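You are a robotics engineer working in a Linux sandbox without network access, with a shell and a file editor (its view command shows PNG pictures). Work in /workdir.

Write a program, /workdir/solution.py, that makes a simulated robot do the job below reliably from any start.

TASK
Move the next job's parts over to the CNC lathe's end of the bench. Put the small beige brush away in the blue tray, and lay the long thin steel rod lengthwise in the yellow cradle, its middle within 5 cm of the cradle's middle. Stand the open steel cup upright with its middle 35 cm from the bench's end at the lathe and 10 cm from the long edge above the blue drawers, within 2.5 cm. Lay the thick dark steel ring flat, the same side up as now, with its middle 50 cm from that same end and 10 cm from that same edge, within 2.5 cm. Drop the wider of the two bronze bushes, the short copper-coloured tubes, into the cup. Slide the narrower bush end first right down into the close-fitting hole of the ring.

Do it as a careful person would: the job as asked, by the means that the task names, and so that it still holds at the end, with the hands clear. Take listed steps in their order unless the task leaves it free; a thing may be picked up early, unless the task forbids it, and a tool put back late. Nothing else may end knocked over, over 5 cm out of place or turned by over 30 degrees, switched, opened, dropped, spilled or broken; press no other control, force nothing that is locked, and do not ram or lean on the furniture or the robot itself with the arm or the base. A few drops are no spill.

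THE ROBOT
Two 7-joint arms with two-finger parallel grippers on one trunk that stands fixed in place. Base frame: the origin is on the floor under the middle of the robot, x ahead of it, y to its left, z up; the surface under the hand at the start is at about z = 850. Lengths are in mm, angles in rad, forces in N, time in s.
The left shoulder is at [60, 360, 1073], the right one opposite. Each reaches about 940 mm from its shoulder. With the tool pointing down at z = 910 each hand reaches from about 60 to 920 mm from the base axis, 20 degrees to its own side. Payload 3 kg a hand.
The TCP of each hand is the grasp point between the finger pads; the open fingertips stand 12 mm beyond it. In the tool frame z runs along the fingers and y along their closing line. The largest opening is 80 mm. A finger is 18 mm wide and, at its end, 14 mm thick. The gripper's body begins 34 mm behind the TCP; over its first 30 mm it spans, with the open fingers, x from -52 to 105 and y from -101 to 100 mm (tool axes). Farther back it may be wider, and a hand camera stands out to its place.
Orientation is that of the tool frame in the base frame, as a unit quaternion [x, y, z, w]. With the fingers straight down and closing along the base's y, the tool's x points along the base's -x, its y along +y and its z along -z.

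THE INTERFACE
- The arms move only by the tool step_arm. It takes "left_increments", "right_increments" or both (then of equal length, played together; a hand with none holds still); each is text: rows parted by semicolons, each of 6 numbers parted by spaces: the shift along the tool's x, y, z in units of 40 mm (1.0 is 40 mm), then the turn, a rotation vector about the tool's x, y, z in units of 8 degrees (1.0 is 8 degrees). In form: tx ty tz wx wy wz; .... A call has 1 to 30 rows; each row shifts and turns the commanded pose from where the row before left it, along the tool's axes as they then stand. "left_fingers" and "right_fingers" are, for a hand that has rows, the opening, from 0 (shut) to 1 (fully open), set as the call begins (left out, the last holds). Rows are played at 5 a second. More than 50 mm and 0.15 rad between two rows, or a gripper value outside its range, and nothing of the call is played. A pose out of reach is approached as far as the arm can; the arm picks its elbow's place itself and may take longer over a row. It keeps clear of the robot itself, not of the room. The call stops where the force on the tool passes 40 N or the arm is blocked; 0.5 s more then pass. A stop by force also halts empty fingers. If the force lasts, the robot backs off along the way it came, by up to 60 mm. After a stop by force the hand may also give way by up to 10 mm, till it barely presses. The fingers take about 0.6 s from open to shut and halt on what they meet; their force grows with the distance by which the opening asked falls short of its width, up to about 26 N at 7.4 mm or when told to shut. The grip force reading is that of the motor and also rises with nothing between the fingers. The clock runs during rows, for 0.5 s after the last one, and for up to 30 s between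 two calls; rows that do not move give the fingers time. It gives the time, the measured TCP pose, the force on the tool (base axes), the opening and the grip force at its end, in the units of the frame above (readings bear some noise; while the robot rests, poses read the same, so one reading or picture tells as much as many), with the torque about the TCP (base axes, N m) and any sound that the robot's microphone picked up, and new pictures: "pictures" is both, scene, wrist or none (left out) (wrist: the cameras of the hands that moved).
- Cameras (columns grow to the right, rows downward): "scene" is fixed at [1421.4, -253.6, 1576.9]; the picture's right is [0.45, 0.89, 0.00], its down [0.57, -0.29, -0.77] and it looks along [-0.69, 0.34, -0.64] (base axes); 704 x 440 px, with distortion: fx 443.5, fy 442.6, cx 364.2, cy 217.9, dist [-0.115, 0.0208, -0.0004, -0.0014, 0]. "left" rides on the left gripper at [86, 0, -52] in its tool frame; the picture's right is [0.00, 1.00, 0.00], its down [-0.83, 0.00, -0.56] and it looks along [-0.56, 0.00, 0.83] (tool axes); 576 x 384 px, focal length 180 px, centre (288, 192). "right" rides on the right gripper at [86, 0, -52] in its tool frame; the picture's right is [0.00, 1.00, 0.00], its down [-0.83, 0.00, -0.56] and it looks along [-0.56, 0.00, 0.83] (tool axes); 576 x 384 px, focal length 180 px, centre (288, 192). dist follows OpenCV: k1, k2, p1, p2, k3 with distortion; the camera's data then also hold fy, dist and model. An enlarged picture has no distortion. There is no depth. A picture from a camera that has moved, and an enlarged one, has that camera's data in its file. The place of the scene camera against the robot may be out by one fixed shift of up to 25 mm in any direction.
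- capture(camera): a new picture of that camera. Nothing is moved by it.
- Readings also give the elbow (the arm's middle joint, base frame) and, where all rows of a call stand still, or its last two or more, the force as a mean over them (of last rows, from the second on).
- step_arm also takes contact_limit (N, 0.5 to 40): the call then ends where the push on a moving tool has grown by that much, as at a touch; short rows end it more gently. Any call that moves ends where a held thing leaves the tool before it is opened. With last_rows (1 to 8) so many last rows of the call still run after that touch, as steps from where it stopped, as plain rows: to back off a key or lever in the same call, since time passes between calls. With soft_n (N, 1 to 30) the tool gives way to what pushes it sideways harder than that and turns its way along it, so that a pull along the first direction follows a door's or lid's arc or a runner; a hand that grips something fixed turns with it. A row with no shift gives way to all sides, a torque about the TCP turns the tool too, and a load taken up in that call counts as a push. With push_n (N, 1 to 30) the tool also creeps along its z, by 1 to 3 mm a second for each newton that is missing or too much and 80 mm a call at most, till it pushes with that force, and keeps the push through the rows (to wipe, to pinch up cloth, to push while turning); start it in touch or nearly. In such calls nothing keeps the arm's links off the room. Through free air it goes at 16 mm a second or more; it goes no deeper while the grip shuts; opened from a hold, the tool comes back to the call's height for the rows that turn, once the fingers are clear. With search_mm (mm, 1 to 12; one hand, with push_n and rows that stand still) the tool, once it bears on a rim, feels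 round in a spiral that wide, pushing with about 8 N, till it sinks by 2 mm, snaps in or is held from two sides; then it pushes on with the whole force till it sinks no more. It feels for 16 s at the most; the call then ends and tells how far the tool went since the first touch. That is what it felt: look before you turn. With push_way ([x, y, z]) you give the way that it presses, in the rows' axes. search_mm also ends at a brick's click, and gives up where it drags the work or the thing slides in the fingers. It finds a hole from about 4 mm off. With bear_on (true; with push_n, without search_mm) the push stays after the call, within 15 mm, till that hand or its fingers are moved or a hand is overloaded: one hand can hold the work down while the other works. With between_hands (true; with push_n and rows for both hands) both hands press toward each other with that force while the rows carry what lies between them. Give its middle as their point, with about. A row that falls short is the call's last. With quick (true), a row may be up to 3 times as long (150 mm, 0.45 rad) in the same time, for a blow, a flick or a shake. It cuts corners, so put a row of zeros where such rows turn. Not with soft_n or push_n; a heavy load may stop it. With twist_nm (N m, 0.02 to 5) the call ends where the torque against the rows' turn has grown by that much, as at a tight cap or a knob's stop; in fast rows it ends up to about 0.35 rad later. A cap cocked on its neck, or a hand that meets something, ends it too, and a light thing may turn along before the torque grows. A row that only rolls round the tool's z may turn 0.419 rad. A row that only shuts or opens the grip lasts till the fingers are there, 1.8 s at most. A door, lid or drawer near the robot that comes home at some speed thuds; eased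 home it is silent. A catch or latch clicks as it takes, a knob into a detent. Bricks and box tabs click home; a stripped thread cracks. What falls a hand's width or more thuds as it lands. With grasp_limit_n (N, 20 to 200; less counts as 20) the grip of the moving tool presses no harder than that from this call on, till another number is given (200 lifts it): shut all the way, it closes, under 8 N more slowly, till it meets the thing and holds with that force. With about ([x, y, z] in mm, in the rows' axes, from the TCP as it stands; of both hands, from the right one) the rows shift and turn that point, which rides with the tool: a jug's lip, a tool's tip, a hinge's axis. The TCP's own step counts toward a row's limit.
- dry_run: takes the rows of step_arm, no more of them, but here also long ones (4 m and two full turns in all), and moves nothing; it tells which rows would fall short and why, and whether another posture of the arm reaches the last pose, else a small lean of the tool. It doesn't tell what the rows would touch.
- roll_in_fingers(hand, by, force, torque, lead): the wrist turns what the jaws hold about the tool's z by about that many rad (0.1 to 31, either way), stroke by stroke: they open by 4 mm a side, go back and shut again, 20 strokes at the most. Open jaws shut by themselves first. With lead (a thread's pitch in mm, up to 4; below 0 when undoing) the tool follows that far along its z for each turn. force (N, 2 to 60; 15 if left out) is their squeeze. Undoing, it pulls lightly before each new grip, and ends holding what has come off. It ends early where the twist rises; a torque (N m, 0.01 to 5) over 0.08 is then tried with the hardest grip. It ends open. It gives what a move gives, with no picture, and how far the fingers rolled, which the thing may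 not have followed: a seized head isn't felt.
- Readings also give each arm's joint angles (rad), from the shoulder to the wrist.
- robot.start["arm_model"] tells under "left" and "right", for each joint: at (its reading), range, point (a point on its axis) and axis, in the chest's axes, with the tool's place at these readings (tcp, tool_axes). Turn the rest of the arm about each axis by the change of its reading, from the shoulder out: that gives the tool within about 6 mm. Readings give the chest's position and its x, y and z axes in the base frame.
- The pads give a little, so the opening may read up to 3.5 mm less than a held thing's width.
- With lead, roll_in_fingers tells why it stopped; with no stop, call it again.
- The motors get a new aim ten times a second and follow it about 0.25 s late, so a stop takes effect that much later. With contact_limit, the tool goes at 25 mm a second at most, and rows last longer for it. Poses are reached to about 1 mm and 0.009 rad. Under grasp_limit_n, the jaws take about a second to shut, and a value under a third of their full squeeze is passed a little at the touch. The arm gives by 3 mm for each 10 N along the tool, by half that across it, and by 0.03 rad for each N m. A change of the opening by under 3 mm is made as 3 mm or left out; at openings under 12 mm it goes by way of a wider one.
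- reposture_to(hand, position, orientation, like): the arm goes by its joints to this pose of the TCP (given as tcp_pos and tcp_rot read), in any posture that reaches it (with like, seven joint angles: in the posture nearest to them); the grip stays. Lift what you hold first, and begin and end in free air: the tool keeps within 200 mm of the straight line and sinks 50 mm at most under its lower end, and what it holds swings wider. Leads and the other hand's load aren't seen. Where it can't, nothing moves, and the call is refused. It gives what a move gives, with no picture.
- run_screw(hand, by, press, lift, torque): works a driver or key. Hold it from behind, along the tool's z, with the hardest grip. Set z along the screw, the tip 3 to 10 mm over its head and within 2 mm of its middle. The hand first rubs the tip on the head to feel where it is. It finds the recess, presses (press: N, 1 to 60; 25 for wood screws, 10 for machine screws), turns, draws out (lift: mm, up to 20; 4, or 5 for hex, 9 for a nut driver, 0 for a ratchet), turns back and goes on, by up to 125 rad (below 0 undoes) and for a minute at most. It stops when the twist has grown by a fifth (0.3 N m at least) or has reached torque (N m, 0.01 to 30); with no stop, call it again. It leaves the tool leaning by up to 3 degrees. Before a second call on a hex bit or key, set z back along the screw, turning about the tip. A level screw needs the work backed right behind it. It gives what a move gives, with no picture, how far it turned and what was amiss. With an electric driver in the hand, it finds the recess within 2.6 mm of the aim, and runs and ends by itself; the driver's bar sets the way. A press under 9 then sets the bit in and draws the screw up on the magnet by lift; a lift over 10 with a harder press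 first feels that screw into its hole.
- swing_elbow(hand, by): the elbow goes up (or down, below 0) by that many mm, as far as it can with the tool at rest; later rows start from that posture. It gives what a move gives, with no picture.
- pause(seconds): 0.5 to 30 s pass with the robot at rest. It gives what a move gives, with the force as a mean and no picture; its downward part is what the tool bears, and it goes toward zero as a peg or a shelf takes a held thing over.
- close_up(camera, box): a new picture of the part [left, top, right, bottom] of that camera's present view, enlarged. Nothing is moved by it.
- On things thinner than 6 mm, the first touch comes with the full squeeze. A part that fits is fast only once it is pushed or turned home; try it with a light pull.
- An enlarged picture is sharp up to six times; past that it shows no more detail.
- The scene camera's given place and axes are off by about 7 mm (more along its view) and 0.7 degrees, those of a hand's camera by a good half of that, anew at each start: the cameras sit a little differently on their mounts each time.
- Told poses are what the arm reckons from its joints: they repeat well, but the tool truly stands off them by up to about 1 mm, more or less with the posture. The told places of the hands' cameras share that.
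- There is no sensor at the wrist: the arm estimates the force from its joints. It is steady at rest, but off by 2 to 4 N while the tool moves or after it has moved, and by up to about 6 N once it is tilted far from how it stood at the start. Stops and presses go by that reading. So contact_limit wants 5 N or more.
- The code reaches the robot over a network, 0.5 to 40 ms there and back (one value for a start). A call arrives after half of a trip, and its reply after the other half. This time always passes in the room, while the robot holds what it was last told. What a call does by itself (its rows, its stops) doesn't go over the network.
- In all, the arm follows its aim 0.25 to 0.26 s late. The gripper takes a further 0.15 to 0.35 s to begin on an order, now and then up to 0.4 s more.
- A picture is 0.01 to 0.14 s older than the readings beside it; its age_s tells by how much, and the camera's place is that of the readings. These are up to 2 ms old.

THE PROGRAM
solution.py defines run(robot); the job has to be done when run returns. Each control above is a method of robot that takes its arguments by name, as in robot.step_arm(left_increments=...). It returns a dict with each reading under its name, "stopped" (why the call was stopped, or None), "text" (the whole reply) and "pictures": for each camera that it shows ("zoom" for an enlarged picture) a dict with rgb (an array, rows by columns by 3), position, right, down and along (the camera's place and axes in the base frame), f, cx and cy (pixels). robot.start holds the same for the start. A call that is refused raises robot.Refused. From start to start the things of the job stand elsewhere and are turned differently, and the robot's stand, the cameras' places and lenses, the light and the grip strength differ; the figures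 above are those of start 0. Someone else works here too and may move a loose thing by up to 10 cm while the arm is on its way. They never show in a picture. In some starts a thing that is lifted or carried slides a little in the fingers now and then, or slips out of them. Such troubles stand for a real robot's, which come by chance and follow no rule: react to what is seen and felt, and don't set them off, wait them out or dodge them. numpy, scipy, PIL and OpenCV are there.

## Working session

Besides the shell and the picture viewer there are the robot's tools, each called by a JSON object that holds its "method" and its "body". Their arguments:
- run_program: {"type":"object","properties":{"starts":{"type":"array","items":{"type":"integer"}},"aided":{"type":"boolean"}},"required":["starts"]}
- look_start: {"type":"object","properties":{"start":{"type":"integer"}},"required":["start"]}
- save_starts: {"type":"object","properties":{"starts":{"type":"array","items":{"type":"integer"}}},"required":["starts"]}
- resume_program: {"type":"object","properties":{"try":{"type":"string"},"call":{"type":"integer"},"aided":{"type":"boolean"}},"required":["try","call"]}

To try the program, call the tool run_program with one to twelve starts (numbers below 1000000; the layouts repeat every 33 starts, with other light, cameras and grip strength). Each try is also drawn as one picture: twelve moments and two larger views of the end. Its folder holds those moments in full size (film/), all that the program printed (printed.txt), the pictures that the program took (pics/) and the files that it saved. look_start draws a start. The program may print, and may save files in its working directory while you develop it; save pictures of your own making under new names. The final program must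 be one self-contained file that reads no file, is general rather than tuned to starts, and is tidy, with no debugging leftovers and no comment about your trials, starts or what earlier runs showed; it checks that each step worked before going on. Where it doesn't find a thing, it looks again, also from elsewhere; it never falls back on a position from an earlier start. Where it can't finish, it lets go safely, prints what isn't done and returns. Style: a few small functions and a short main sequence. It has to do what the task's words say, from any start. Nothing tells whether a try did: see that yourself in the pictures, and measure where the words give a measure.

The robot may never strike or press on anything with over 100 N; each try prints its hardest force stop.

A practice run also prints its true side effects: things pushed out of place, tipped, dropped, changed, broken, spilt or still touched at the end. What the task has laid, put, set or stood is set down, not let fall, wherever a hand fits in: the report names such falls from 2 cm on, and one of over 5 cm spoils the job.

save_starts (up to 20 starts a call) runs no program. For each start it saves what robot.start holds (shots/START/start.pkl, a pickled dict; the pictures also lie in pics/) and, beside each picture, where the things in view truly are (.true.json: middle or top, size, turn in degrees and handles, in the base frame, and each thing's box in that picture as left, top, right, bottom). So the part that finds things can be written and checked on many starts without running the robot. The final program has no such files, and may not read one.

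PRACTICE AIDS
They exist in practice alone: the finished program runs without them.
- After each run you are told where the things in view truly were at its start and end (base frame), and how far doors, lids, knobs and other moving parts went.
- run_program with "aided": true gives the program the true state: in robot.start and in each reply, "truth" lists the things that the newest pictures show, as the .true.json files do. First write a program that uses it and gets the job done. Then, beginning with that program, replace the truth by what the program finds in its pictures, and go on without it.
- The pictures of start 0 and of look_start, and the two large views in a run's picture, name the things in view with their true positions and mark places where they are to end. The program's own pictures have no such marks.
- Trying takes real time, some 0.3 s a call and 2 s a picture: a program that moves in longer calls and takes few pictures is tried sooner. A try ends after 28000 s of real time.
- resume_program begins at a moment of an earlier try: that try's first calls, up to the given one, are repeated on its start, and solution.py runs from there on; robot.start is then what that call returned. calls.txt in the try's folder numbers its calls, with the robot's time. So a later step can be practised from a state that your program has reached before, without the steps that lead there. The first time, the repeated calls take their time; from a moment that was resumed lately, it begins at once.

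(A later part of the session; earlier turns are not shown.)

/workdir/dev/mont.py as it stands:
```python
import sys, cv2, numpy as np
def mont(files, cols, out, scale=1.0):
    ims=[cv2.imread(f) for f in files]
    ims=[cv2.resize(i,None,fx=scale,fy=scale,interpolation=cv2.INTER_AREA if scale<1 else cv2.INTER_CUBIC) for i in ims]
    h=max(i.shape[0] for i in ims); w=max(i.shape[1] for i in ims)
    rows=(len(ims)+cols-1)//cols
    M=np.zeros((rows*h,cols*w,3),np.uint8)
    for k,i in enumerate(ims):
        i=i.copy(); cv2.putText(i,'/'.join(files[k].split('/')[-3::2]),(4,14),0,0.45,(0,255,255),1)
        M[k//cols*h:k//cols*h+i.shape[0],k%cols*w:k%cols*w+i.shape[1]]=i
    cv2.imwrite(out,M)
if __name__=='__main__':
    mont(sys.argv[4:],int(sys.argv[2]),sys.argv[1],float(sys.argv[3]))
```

View /workdir/dev/m2.png

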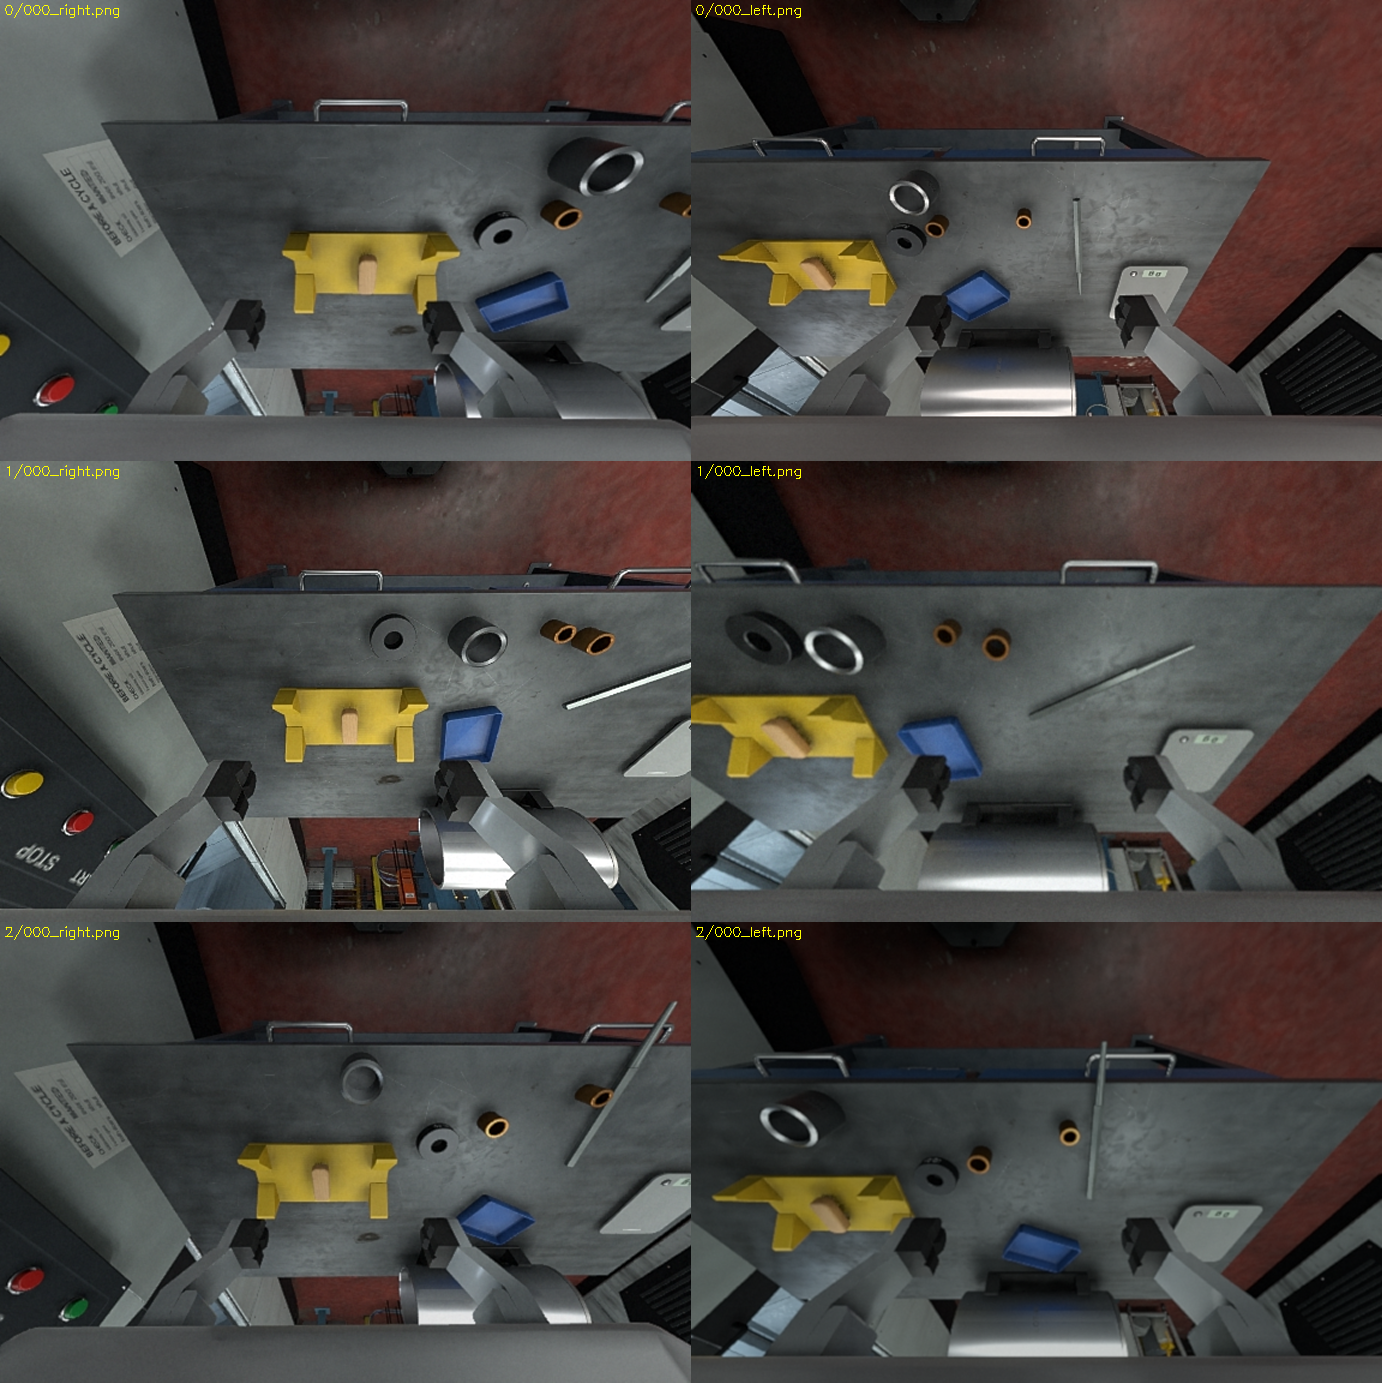

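```bash
cd /workdir; cat > dev/base.py <<'E'
import numpy as np, cv2, pickle
from scipy.spatial.transform import Rotation as Rot
DOWN = np.diag([-1.0, 1.0, -1.0])
def orient(yaw, tilt=0.0, lean=0.0):
    ax = np.array([np.sin(lean), -np.cos(lean), 0.0])
    return Rot.from_rotvec(ax*tilt).as_matrix() @ Rot.from_euler('z', yaw).as_matrix() @ DOWN
class Arm:
    def __init__(s, robot, name):
        s.robot, s.name = robot, name
        s.take(robot.start); s.cp, s.cR = s.p.copy(), s.R.copy()
    def take(s, r):
        s.r = r; s.p = np.array(r[s.name+'_tcp_pos']); s.R = Rot.from_quat(r[s.name+'_tcp_rot']).as_matrix()
    def rows(s, p, R, step=35):
        rv = Rot.from_matrix(s.cR.T @ R).as_rotvec()
        n = max(1, int(np.ceil(max(np.linalg.norm(p-s.cp)/step, np.linalg.norm(rv)/0.13))))
        out=[]
        for i in range(n):
            Ri = s.cR @ Rot.from_rotvec(rv*i/n).as_matrix()
            out.append(np.r_[Ri.T @ (p-s.cp)/n/40, np.degrees(rv/n)/8])
        return out
    def go(s, p, R=None, step=35, fingers=None, **kw):
        p=np.array(p,float); R = s.cR if R is None else R
        rows = s.rows(p,R,step)
        for i in range(0,len(rows),30):
            a={s.name+'_increments': ';'.join(' '.join('%.5f'%v for v in r) for r in rows[i:i+30])}
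            if fingers is not None: a[s.name+'_fingers']=fingers
            s.take(s.robot.step_arm(**a, **kw))
        s.cp, s.cR = p, R
        print(s.name,'->',p.round(1),'got',s.p,'rot err',np.degrees(Rot.from_matrix(R.T@s.R).magnitude()).round(2),'F',s.r[s.name+'_ft_force'],'w',s.r[s.name+'_grip_width'],s.r['stopped'], 't',s.r['t'])
        return s.r
def project(c, P):
    d=np.asarray(P,float)-c['position']; z=d@c['along']; x=d@c['right']/z; y=d@c['down']/z
    if 'dist' in c:
        k1,k2,p1,p2,k3=c['dist']; r2=x*x+y*y; g=1+k1*r2+k2*r2*r2+k3*r2**3
        x,y=x*g+2*p1*x*y+p2*(r2+2*x*x), y*g+p1*(r2+2*y*y)+2*p2*x*y
    return np.stack([c['f']*x+c['cx'], c.get('fy',c['f'])*y+c['cy']],-1)
E
cat dev/base.py > solution.py; cat >> solution.py <<'E'
def run(robot):
    print(robot.start.get('truth'))
    sc=robot.start['pictures']['scene']
    def zoom(cam,c,P,w,h):
        u,v=project(c,P)
        r=robot.close_up(camera=cam,box=[int(u-w/2),int(v-h/2),int(u+w/2),int(v+h/2)])
        z=r['pictures']['zoom']; print({k:(v.shape if k=='rgb' else v) for k,v in z.items()}, list(r))
        return z
    zoom('scene',sc,[616,-192,1190],200,160)
    zoom('scene',sc,[690,140,870],120,90)
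    zoom('scene',sc,[840,-150,870],200,140)
    zoom('scene',sc,[796,498,858],120,90)
    R=Arm(robot,'right'); L=Arm(robot,'left')
    r=R.go([700,-100,1000],orient(0),pictures='wrist'); print(r['text'])
    r=R.go([750,-150,990],orient(0),pictures='wrist')
    r=R.go([700,-150,990],orient(np.pi/2),pictures='both')
    zoom('scene',sc,[700,-150,1040],200,160)
    r=R.go([600,-300,1100],orient(0))
    r=L.go([720,130,980],orient(0),pictures='wrist')
    c=r['pictures']['left']
    zoom('left',c,[750,90,875],144,96)
    zoom('left',c,[707,175,885],144,96)
    zoom('left',c,L.p,288,192)
    r=L.go([621,160,980],orient(0),pictures='wrist')
    zoom('left',r['pictures']['left'],[621,160,900],200,200)
    r=L.go([796,498,960],orient(0),pictures='wrist')
    print(robot.dry_run(left_increments='-3 0 0 0 0 0')['text'])
    print(robot.dry_run(left_increments='0 0 0 0 0 0; 2 0 0 0 0 22'))
E
```

```text
(no output)
```

{"method": "run_program", "body": {"starts": [0], "aided": true}}

```text
start 0: the program ran to its end; ended at 16 s after 18 calls; force stops 0; side effects: none; picture: runs/002_start0/film.png
truly, at the start (base frame, mm): small hand brush middle [840.0, -150.0, 877.0], turned 0.0 degrees; bush tray top [949.0, 218.0, 854.0], turned 126.0 degrees; long drift middle [796.0, 498.0, 858.0], turned 8.0 degrees; yellow cradle seat top [840.0, -150.0, 877.0], turned -90.0 degrees; steel housing middle [621.0, 160.0, 880.0], turned -159.0 degrees; bench front strip top [695.0, 150.0, 850.0], turned -90.0 degrees; ring gauge middle [750.0, 90.0, 862.0], turned -90.0 degrees; large bronze bush middle [707.0, 175.0, 867.0], turned -16.0 degrees; small bronze bush middle [687.0, 367.0, 867.0], turned -169.0 degrees; ring gauge bore top [750.0, 90.0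, 850.0], turned -90.0 degrees; yellow cradle middle [840.0, -150.0, 881.0], turned -90.0 degrees; work light switch middle [660.0, -557.0, 1208.0], turned to 30.0 degrees (shut -30.0, open 30.0); turret index button middle [650.0, -562.0, 1078.0], slid to -0.0 (shut 0.0, open 4.0); spindle jog button middle [550.0, -562.0, 1078.0], slid to -0.0 (shut 0.0, open 4.0); lathe emergency stop middle [490.0, -545.0, 1205.0], slid to 0.0 (shut 0.0, open 7.0); chuck button middle [750.0, -562.0, 1078.0], slid to -0.0 (shut 0.0, open 4.0)
truly, at the end (base frame, mm): small hand brush middle [840.0, -150.0, 877.0], turned 0.0 degrees; bush tray top [949.0, 218.0, 854.0], turned 126.0 degrees; long drift middle [796.0, 498.0, 858.0], turned 8.0 degrees; yellow cradle seat top [840.0, -150.0, 877.0], turned -90.0 degrees; steel housing middle [657.0, 221.0, 880.0], turned -158.0 degrees; bench front strip top [695.0, 150.0, 850.0], turned -90.0 degrees; ring gauge middle [750.0, 90.0, 862.0], turned -90.0 degrees; large bronze bush middle [707.0, 175.0, 867.0], turned -16.0 degrees; small bronze bush middle [687.0, 367.0, 867.0], turned -169.0 degrees; ring gauge bore top [750.0, 90.0, 850.0], turned -90.0 degrees; kitchen scale tare button middle [854.0, 645.0, 869.0], slid to -0.0 (shut 0.0, open 2.0); left bench drawer middle [747.0, 467.0, 734.0], slid to 0.0 (shut 0.0, open 400.0); spindle jog button middle [550.0, -562.0, 1078.0], slid to -0.0 (shut 0.0, open 4.0); turret index button middle [650.0, -562.0, 1078.0], slid to -0.0 (shut 0.0, open 4.0); kitchen scale middle [940.0, 700.0, 859.0], turned -90.0 degrees; work light switch middle [660.0, -557.0, 1208.0], turned to 30.0 degrees (shut -30.0, open 30.0)
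truly, parts that move: work light switch turns from -30 (shut) to 30 (open) degrees: 30 at the start, 30 to 30 on the way, 30 at the end; turret index button slides from 0 (shut) to 4 (open) mm: -0 at the start, -0 to -0 on the way, -0 at the end; spindle jog button slides from 0 (shut) to 4 (open) mm: -0 at the start, -0 to -0 on the way, -0 at the end; lathe emergency stop slides from 0 (shut) to 7 (open) mm: 0 at the start, 0 to 0 on the way, 0 at the end; chuck button slides from 0 (shut) to 4 (open) mm: -0 at the start, -0 to -0 on the way, -0 at the end; right bench drawer slides from 0 (shut) to 400 (open) mm: 0 at the start, 0 to 0 on the way, 0 at the end; cycle stop button slides from 0 (shut) to 4 (open) mm: -0 at the start, -0 to -0 on the way, -0 at the end; lube button slides from 0 (shut) to 4 (open) mm: -0 at the start, -0 to -0 on the way, -0 at the end
the last pose from here)
{'stopped': None, 'text': 'every row is in reach', 'every row is in reach': '', 'truth': [{'name': 'small hand brush', 'centre': [840.0, -150.0, 877.0], 'size': [95.0, 36.0, 34.0], 'yaw': 0.0, 'tilt': 0, 'foot_top_z': [860.0, 894.0]}, {'name': 'bush tray', 'top': [949.0, 218.0, 854.0], 'size': [164.0, 114.0], 'yaw': 126.0}, {'name': 'long drift', 'centre': [796.0, 498.0, 858.0], 'size': [300.0, 18.0, 16.0], 'yaw': 8.0, 'tilt': 0, 'foot_top_z': [850.0, 866.0]}, {'name': 'yellow cradle seat', 'top': [840.0, -150.0, 877.0], 'size': [430.0, 200.0], 'yaw': -90.0}, {'name': 'steel housing', 'centre': [657.0, 221.0, 880.0], 'size': [70.0, 70.0, 60.0], 'yaw': -158.0, 'tilt': 0, 'foot_top_z': [850.0, 910.0]}, {'name': 'bench front strip', 'top': [695.0, 150.0, 850.0], 'size': [1360.0, 240.0], 'yaw': -90.0}, {'name': 'ring gauge', 'centre': [750.0, 90.0, 862.0], 'size': [80.0, 80.0, 25.0],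 'yaw': -90.0, 'tilt': 0, 'foot_top_z': [850.0, 875.0]}, {'name': 'large bronze bush', 'centre': [707.0, 175.0, 867.0], 'size': [40.0, 38.0, 35.0], 'yaw': -16.0, 'tilt': 0, 'foot_top_z': [850.0, 885.0]}, {'name': 'small bronze bush', 'centre': [687.0, 367.0, 867.0], 'size': [32.0, 30.0, 35.0], 'yaw': -169.0, 'tilt': 0, 'foot_top_z': [850.0, 885.0]}, {'name': 'ring gauge bore', 'top': [750.0, 90.0, 850.0], 'size': [32.0, 32.0], 'yaw': -90.0}, {'name': 'kitchen scale tare button', 'centre': [854.0, 645.0, 869.0], 'handles': [[854.0, 645.0, 871.0]], 'moves': 'slides', 'axis': [0.0, 0.0, -1.0], 'now': -0.0, 'shut_open': [0.0, 2.0]}, {'name': 'left bench drawer', 'centre': [747.0, 467.0, 734.0], 'handles': [[549.0, 467.0, 750.0]], 'moves': 'slides', 'axis': [-1.0, 0.0, 0.0], 'now': 0.0, 'shut_open': [0.0, 400.0]}, {'name': 'spindle jog button', 'centre': [550.0, -562.0, 1078.0], 'handles': [[550.0, -556.0, 1078.0]], 'moves': 'slides', 'axis': [0.0, -1.0, 0.0], 'now': -0.0, 'shut_open': [0.0, 4.0]}, {'name': 'turret index button', 'centre': [650.0, -562.0, 1078.0], 'handles': [[650.0, -556.0, 1078.0]], 'moves': 'slides', 'axis': [0.0, -1.0, 0.0], 'now': -0.0, 'shut_open': [0.0, 4.0]}, {'name': 'kitchen scale', 'centre': [940.0, 700.0, 859.0], 'size': [170.0, 220.0, 18.0], 'yaw': -90.0, 'tilt': 0, 'foot_top_z': [850.0, 868.0]}, {'name': 'work light switch', 'centre': [660.0, -557.0, 1208.0], 'handles': [[660.0, -549.0, 1208.0]], 'moves': 'turns', 'axis': [0.0, -1.0, 0.0], 'pivot': [660.0, -570.0, 1208.0], 'now': 30.0, 'shut_open': [-30.0, 30.0]}], 'pictures': {}}
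```

```bash
cd /workdir; ls runs/002_start0 runs/002_start0/pics; tail -n +2 runs/002_start0/printed.txt | cut -c1-330 | head -60; cat runs/002_start0/calls.txt | cut -c1-150
```

```text
runs/002_start0:
calls.txt
film
film.png
pics
printed.txt
solution.py

runs/002_start0/pics:
000_left.json
000_left.png
000_right.json
000_right.png
000_scene.json
000_scene.png
001_zoom.json
001_zoom.png
002_zoom.json
002_zoom.png
003_zoom.json
003_zoom.png
004_zoom.json
004_zoom.png
005_right.json
005_right.png
006_right.json
006_right.png
007_right.json
007_right.png
007_scene.json
007_scene.png
008_zoom.json
008_zoom.png
010_left.json
010_left.png
012_zoom.json
012_zoom.png
013_zoom.json
013_zoom.png
014_zoom.json
014_zoom.png
015_left.json
015_left.png
016_zoom.json
016_zoom.png
017_left.json
017_left.png
{'position': array([1421.4, -253.6, 1576.9]), 'right': array([0.4474, 0.8943, 0.    ]), 'down': array([ 0.5732, -0.2868, -0.7676]), 'along': array([-0.6865,  0.3434, -0.641 ]), 'f': 1146.2, 'cx': 791.2, 'cy': 485.3, 'age_s': 0.043, 'rgb': (442, 704, 3)} ['stopped', 'text', '2.58 times; it has an f, cx and cy of its own', 'truth'
{'position': array([1421.4, -253.6, 1576.9]), 'right': array([0.4474, 0.8943, 0.    ]), 'down': array([ 0.5732, -0.2868, -0.7676]), 'along': array([-0.6865,  0.3434, -0.641 ]), 'f': 2161.8, 'cx': 303.6, 'cy': 200.3, 'age_s': 0.05, 'rgb': (442, 704, 3)} ['stopped', 'text', '4.87 times; it has an f, cx and cy of its own', 'truth',
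{'position': array([1421.4, -253.6, 1576.9]), 'right': array([0.4474, 0.8943, 0.    ]), 'down': array([ 0.5732, -0.2868, -0.7676]), 'along': array([-0.6865,  0.3434, -0.641 ]), 'f': 1342.9, 'cx': 612.7, 'cy': -55.0, 'age_s': 0.046, 'rgb': (442, 704, 3)} ['stopped', 'text', '3.03 times; it has an f, cx and cy of its own', 'truth'
{'position': array([1421.4, -253.6, 1576.9]), 'right': array([0.4474, 0.8943, 0.    ]), 'down': array([ 0.5732, -0.2868, -0.7676]), 'along': array([-0.6865,  0.3434, -0.641 ]), 'f': 2109.8, 'cx': -372.3, 'cy': 264.1, 'age_s': 0.043, 'rgb': (442, 704, 3)} ['stopped', 'text', '4.76 times; it has an f, cx and cy of its own', 'truth
right -> [ 700. -100. 1000.] got [ 699.9  -99.3 1001. ] rot err 0.11 F [-0.4, 1.0, -2.0] w 80.2 None t 1.9
t: 1.9
left_tcp_pos: [535.1, 392.6, 1214.9]
left_tcp_rot: [0.001, 1.0, 0.0, -0.001]
left_ft_force: [0.1, 0.4, 0.3]
left_moment: [-0.09, -0.08, -0.21]
left_grip_width: 80.2
left_gripper_force: 0.0
left_joint angles: [-0.051, -0.265, -0.016, 1.991, -0.003, 1.417, -0.066]
left_elbow: [57.0, 360.9, 1400.0]
right_tcp_pos: [699.9, -99.3, 1001.0]
right_tcp_rot: [0.0, 1.0, -0.001, 0.0]
right_ft_force: [-0.4, 1.0, -2.0]
right_moment: [-0.31, -0.15, -0.05]
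right_grip_width: 80.2
right_gripper_force: 0.1
right_joint angles: [0.291, 0.504, 0.117, 1.545, -0.065, 1.098, 0.424]
right_elbow: [272.0, -286.0, 1309.8]
right joints allow a turn about the tool's z of: [1.745, -4.363]
chest position: [-0.0, -0.1, 1073.1]
chest axes: [[1.0, 0.0, 0.0002], [0.0, 1.0, 0.0], [-0.0002, 0.0, 1.0]]
right -> [ 750. -150.  990.] got [ 750.  -149.9  990.6] rot err 0.2 F [-0.3, -0.5, -1.0] w 80.2 None t 3.0
right -> [ 700. -150.  990.] got [ 700.3 -150.7  990.4] rot err 0.41 F [1.5, 1.8, 0.0] w 80.2 None t 6.2
{'position': array([1421.4, -253.6, 1576.9]), 'right': array([0.4474, 0.8943, 0.    ]), 'down': array([ 0.5732, -0.2868, -0.7676]), 'along': array([-0.6865,  0.3434, -0.641 ]), 'f': 1185.0, 'cx': 671.3, 'cy': 264.8, 'age_s': 0.029, 'rgb': (442, 704, 3)} ['stopped', 'text', '2.67 times; it has an f, cx and cy of its own', 'truth'
right -> [ 600. -300. 1100.] got [ 599.7 -300.7 1101.3] rot err 0.23 F [-0.7, 0.5, -1.0] w 80.2 None t 9.3
left -> [720. 130. 980.] got [720.9 129.3 981.2] rot err 0.26 F [0.3, -0.1, 1.3] w 80.2 None t 12.2
{'position': array([ 634.9,  129.5, 1032. ]), 'right': array([0.0016, 1.    , 0.0025]), 'down': array([ 0.8279, -0.0028,  0.5608]), 'along': array([ 0.5608,  0.0012, -0.8279]), 'f': 718.4, 'cx': 436.0, 'cy': 168.0, 'age_s': 0.048, 'rgb': (384, 576, 3)} ['stopped', 'text', '4.00 times; it has an f, cx and cy of its own', 'truth',
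{'position': array([ 635. ,  129.4, 1031.9]), 'right': array([0.0019, 1.    , 0.0023]), 'down': array([ 0.8278, -0.0029,  0.5609]), 'along': array([ 5.609e-01,  8.000e-04, -8.278e-01]), 'f': 718.4, 'cx': 92.0, 'cy': 296.0, 'age_s': 0.045, 'rgb': (384, 576, 3)} ['stopped', 'text', '4.00 times; it has an f, cx and cy of its own', 
{'position': array([ 635. ,  129.3, 1031.7]), 'right': array([0.0021, 1.    , 0.0022]), 'down': array([ 0.8279, -0.003 ,  0.5608]), 'along': array([ 5.608e-01,  6.000e-04, -8.279e-01]), 'f': 359.2, 'cx': 290.0, 'cy': 22.0, 'age_s': 0.042, 'rgb': (384, 576, 3)} ['stopped', 'text', '2.00 times; it has an f, cx and cy of its own', 
left -> [621. 160. 980.] got [621.  160.3 980.1] rot err 0.11 F [-0.2, 0.4, 1.1] w 80.2 None t 13.5
{'position': array([ 534.8,  160.6, 1030.7]), 'right': array([ 1.2e-03,  1.0e+00, -5.0e-04]), 'down': array([ 8.256e-01, -7.000e-04,  5.642e-01]), 'along': array([ 0.5642, -0.001 , -0.8256]), 'f': 344.8, 'cx': 289.9, 'cy': 197.8, 'age_s': 0.038, 'rgb': (384, 576, 3)} ['stopped', 'text', '1.92 times; it has an f, cx and cy of its
left -> [796. 498. 960.] got [795.4 497.8 960.7] rot err 0.34 F [0.3, -0.4, 0.4] w 80.2 None t 16.2
left hand would fall short: row 1 (row 1: the arm is stretched; short by 67.0 mm and 0.0 rad; no clear posture reaches the last pose from here)
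{'stopped': None, 'text': 'every row is in reach', 'every row is in reach': '', 'truth': [{'name': 'small hand brush', 'centre': [840.0, -150.0, 877.0], 'size': [95.0, 36.0, 34.0], 'yaw': 0.0, 'tilt': 0, 'foot_top_z': [860.0, 894.0]}, {'name': 'bush tray', 'top': [949.0, 218.0, 854.0], 'size': [164.0, 114.0], 'yaw': 126.0}, {'na
1 0.1 s close_up
2 0.1 s close_up
3 0.1 s close_up
4 0.1 s close_up
5 1.9 s step_arm
6 3.0 s step_arm
7 6.2 s step_arm
8 6.2 s close_up
9 9.3 s step_arm
10 12.2 s step_arm
11 12.3 s close_up
12 12.3 s close_up
13 12.3 s close_up
14 13.5 s step_arm
15 13.5 s close_up
16 16.2 s step_arm
17 16.3 s dry_run
18 16.3 s dry_run
```

```bash
cd /workdir; P=runs/002_start0/pics; python3 dev/mont.py dev/m1.png 2 1 $P/00{1,8,2,3,4}_zoom.png $P/007_scene.png;  python3 dev/mont.py dev/m2.png 3 1 $P/00{5,6,7}_right.png $P/010_left.png $P/01{2,3,4}_zoom.png $P/015_left.png $P/017_left.png
```

```text
(no output)
```

View /workdir/dev/m1.png

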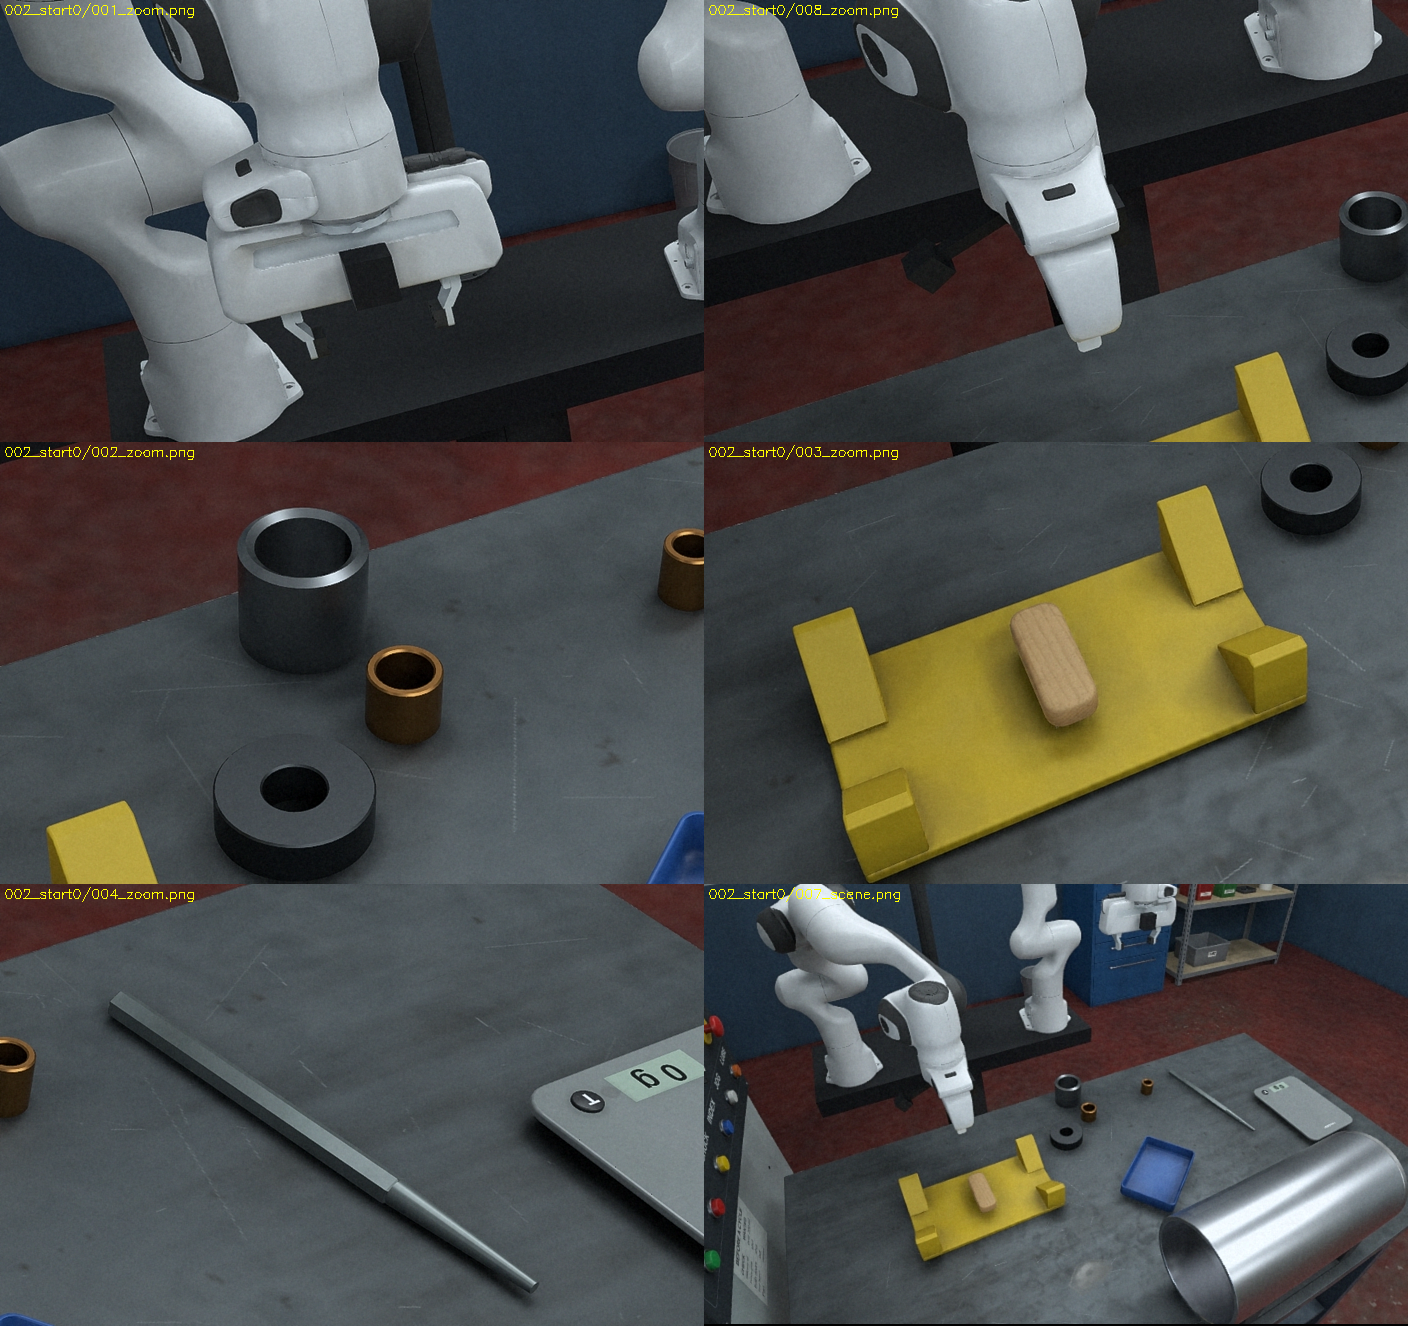

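View /workdir/dev/m2.png

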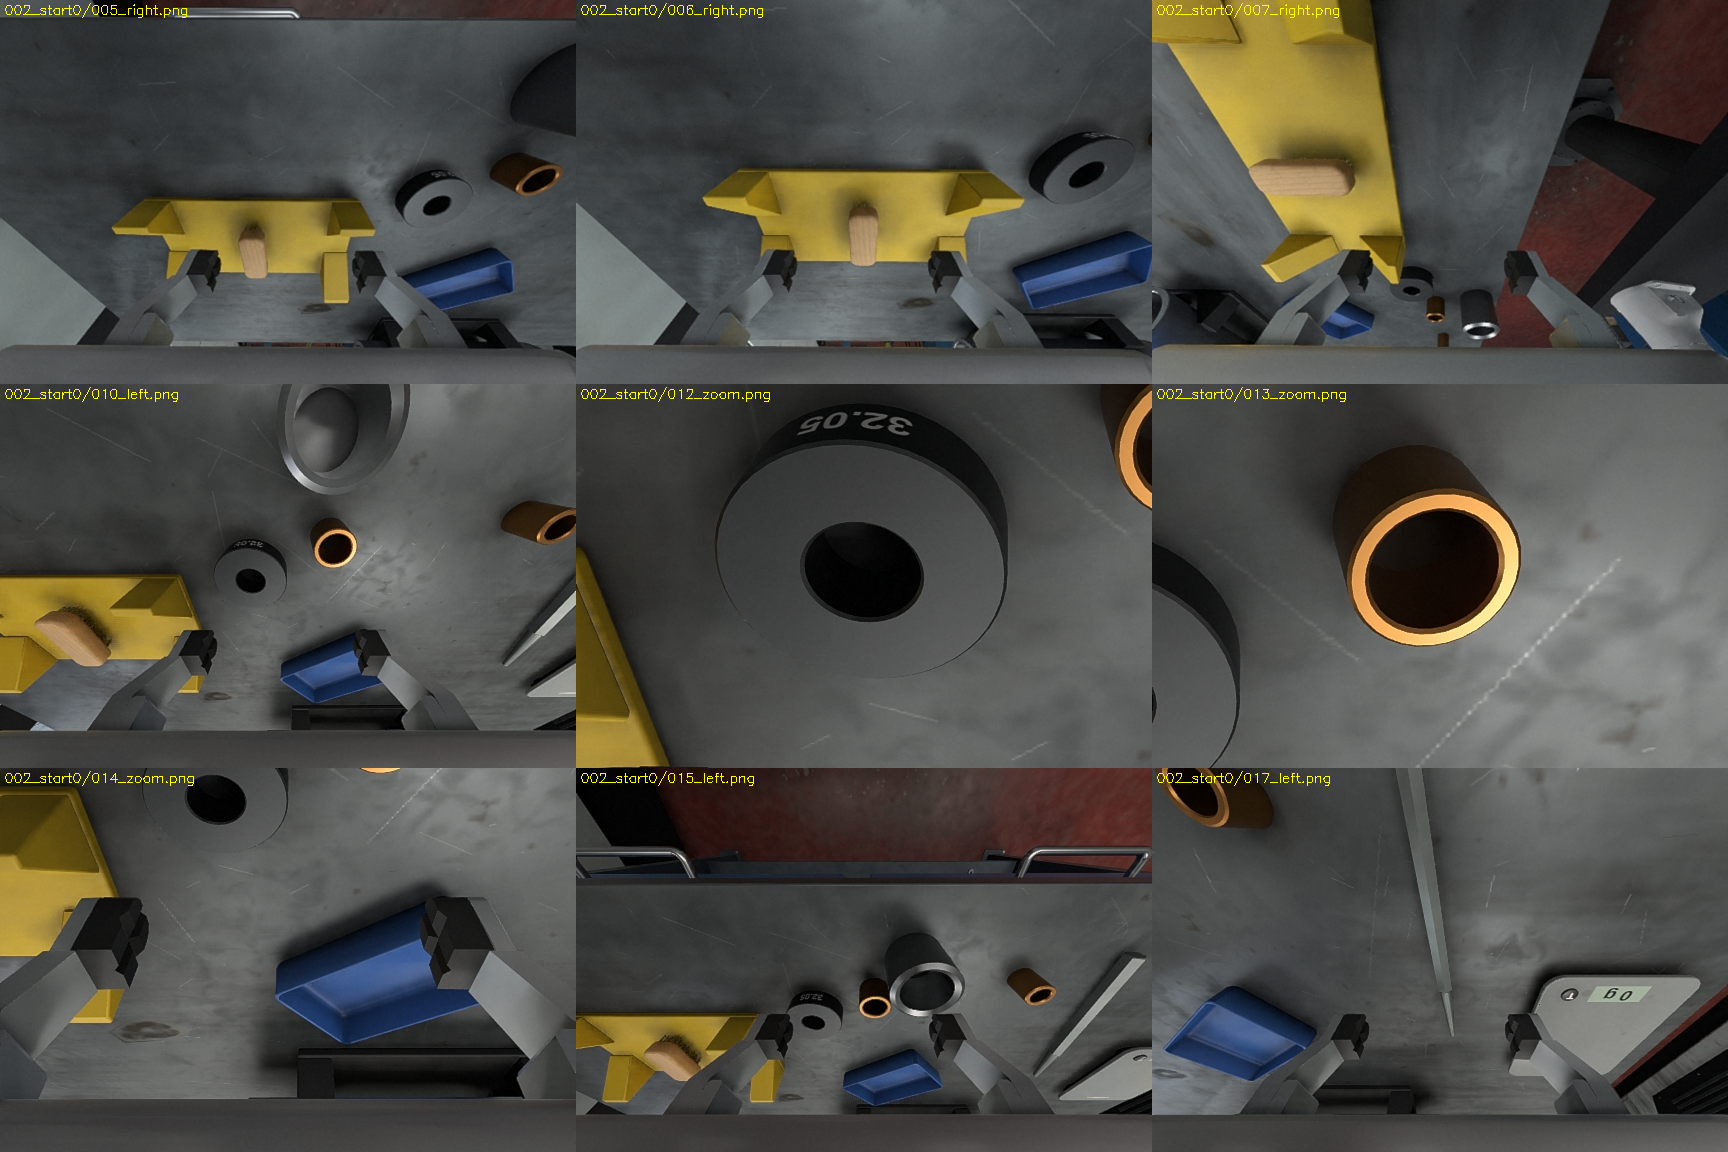

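```bash
cd /workdir; cat dev/base.py > solution.py; cat >> solution.py <<'E'
def run(robot):
    sc=robot.start['pictures']['scene']
    out=[]
    def zoom(cam,c,P,w,h):
        u,v=project(c,P)
        r=robot.close_up(camera=cam,box=[int(u-w/2),int(v-h/2),int(u+w/2),int(v+h/2)])
        z=r['pictures']['zoom']; out.append((z,R.p,R.R,R.r['right_grip_width']))
        return z
    R=Arm(robot,'right'); L=Arm(robot,'left')
    P=np.array([780,-130,1080.])
    d=sc['position']-P; d/=np.linalg.norm(d); az=np.arctan2(d[1],d[0]); el=np.arcsin(d[2])
    R.go(P,orient(az,el,az)); R.go(P)
    zoom('scene',sc,R.p-30*R.R[:,2],190,120)
    zoom('scene',sc,R.p-10*R.R[:,2],110,70)
    R.go(P,fingers=0.0); R.go(P); 
    zoom('scene',sc,R.p-10*R.R[:,2],110,70)
    R.go(P,orient(az+np.pi/2,el,az),fingers=1.0); R.go(P)
    zoom('scene',sc,R.p-40*R.R[:,2]+20*R.R[:,0],190,120)
    pickle.dump(out,open('hand.pkl','wb'))
    for i in range(4):
        r=robot.pause(seconds=0.5); print(r['right_tcp_pos'],r['right_tcp_rot'],r['right_ft_force'])
E
```

```text
(no output)
```

{"method": "run_program", "body": {"starts": [0]}}

```text
start 0: the program ran to its end; ended at 14 s after 14 calls; force stops 0; side effects: none; picture: runs/003_start0/film.png
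truly, at the start (base frame, mm): small hand brush middle [840.0, -150.0, 877.0], turned 0.0 degrees; bush tray top [949.0, 218.0, 854.0], turned 126.0 degrees; long drift middle [796.0, 498.0, 858.0], turned 8.0 degrees; yellow cradle seat top [840.0, -150.0, 877.0], turned -90.0 degrees; steel housing middle [621.0, 160.0, 880.0], turned -159.0 degrees; bench front strip top [695.0, 150.0, 850.0], turned -90.0 degrees; ring gauge middle [750.0, 90.0, 862.0], turned -90.0 degrees; large bronze bush middle [707.0, 175.0, 867.0], turned -16.0 degrees; small bronze bush middle [687.0, 367.0, 867.0], turned -169.0 degrees; ring gauge bore top [750.0, 90.0, 850.0], turned -90.0 degrees; yellow cradle middle [840.0, -150.0, 881.0], turned -90.0 degrees; work light switch middle [660.0, -557.0, 1208.0], turned to 30.0 degrees (shut -30.0, open 30.0); turret index button middle [650.0, -562.0, 1078.0], slid to -0.0 (shut 0.0, open 4.0); spindle jog button middle [550.0, -562.0, 1078.0], slid to -0.0 (shut 0.0, open 4.0); lathe emergency stop middle [490.0, -545.0, 1205.0], slid to 0.0 (shut 0.0, open 7.0); chuck button middle [750.0, -562.0, 1078.0], slid to -0.0 (shut 0.0, open 4.0)
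truly, at the end (base frame, mm): small hand brush middle [840.0, -150.0, 877.0], turned 0.0 degrees; bush tray top [949.0, 218.0, 854.0], turned 126.0 degrees; long drift middle [796.0, 498.0, 858.0], turned 8.0 degrees; yellow cradle seat top [840.0, -150.0, 877.0], turned -90.0 degrees; steel housing middle [621.0, 160.0, 880.0], turned -159.0 degrees; bench front strip top [695.0, 150.0, 850.0], turned -90.0 degrees; ring gauge middle [750.0, 90.0, 862.0], turned -90.0 degrees; large bronze bush middle [707.0, 175.0, 867.0], turned -16.0 degrees; small bronze bush middle [687.0, 367.0, 867.0], turned -169.0 degrees; ring gauge bore top [750.0, 90.0, 850.0], turned -90.0 degrees; yellow cradle middle [840.0, -150.0, 881.0], turned -90.0 degrees; right bench drawer middle [747.0, -167.0, 734.0], slid to 0.0 (shut 0.0, open 400.0); chuck button middle [750.0, -562.0, 1078.0], slid to -0.0 (shut 0.0, open 4.0); cycle stop button middle [850.0, -562.0, 1078.0], slid to -0.0 (shut 0.0, open 4.0); blue bush tray middle [949.0, 218.0, 865.0], turned 126.0 degrees; speed dial middle [800.0, -557.0, 1208.0], turned to 0.0 degrees (shut -50.0, open 50.0)
truly, parts that move: work light switch turns from -30 (shut) to 30 (open) degrees: 30 at the start, 30 to 30 on the way, 30 at the end; turret index button slides from 0 (shut) to 4 (open) mm: -0 at the start, -0 to -0 on the way, -0 at the end; spindle jog button slides from 0 (shut) to 4 (open) mm: -0 at the start, -0 to -0 on the way, -0 at the end; lathe emergency stop slides from 0 (shut) to 7 (open) mm: 0 at the start, 0 to 0 on the way, 0 at the end; chuck button slides from 0 (shut) to 4 (open) mm: -0 at the start, -0 to -0 on the way, -0 at the end; right bench drawer slides from 0 (shut) to 400 (open) mm: 0 at the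 start, 0 to 0 on the way, 0 at the end; cycle stop button slides from 0 (shut) to 4 (open) mm: -0 at the start, -0 to -0 on the way, -0 at the end; speed dial turns from -50 (shut) to 50 (open) degrees: 0 at the start, 0 to 0 on the way, 0 at the end
right -> [ 780. -130. 1080.] got [ 780.5 -131.2 1079.8] rot err 0.2 F [-0.4, 1.1, -1.4] w 80.2 None t 2.5
right -> [ 780. -130. 1080.] got [ 780.  -129.7 1080.1] rot err 0.2 F [-0.7, 0.5, -1.4] w 80.2 None t 4.0
right -> [ 780. -130. 1080.] got [ 780.  -129.7 1080.1] rot err 0.2 F [-0.6, 0.7, -1.3] w 0.0 None t 5.3
right -> [ 780. -130. 1080.] got [ 780.  -129.7 1080.1] rot err 0.2 F [-0.5, 0.6, -1.4] w 0.0 None t 6.1
right -> [ 780. -130. 1080.] got [ 780.2 -129.4 1080.5] rot err 0.22 F [0.4, 0.4, -1.7] w 79.4 None t 9.2
right -> [ 780. -130. 1080.] got [ 780.5 -129.7 1080.3] rot err 0.38 F [-0.1, -0.2, -2.0] w 79.4 None t 9.9
[780.5, -129.7, 1080.4] [-0.602, 0.733, -0.245, 0.202] [-0.1, -0.1, -1.8]
[780.5, -129.7, 1080.4] [-0.602, 0.733, -0.245, 0.202] [-0.1, -0.2, -1.9]
[780.5, -129.7, 1080.4] [-0.602, 0.733, -0.245, 0.202] [-0.2, -0.1, -1.8]
[780.5, -129.7, 1080.4] [-0.602, 0.733, -0.245, 0.202] [-0.1, -0.1, -1.9]
```

```bash
cd /workdir; cat > dev/hand.py <<'E'
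import pickle,sys; sys.path.insert(0,'dev')
from base import *
out=pickle.load(open('runs/003_start0/hand.pkl','rb'))
ims=[]
for k,(z,p,R,w) in enumerate(out):
    ax=R[:,1] if k<3 else R[:,0]
    s=3 if k in(0,3) else 6
    W,H=780,480
    u,v=np.meshgrid(np.arange(W),np.arange(H))
    a=(u-W/2)/s; b=(v-H*0.8)/s
    P=p+a[...,None]*ax+b[...,None]*R[:,2]
    uv=project(z,P).astype(np.float32)
    im=cv2.remap(z['rgb'],uv[...,0],uv[...,1],cv2.INTER_CUBIC)[...,::-1].copy()
    im=(255*(im/255.)**0.6).astype(np.uint8)
    st=20 if s==3 else 10
    for g in range(-140,141,st):
        x=int(W/2+g*s); y=int(H*.8+g*s)
        o=im.copy()
        cv2.line(o,(x,0),(x,H),(0,255,0),1); cv2.line(o,(0,y),(W,y),(0,255,0),1)
        im=cv2.addWeighted(im,.75,o,.25,0)
        cv2.putText(im,str(g),(x,12),0,.4,(0,255,255)); cv2.putText(im,str(g),(0,y),0,.4,(0,255,255))
    ims.append(im)
cv2.imwrite('dev/m1.png',np.vstack([np.hstack(ims[:2]),np.hstack(ims[2:])]))
E
python3 dev/hand.py; tail -n 3 runs/003_start0/calls.txt
```

```text
12 12.0 s pause
13 13.0 s pause
14 14.1 s pause
```

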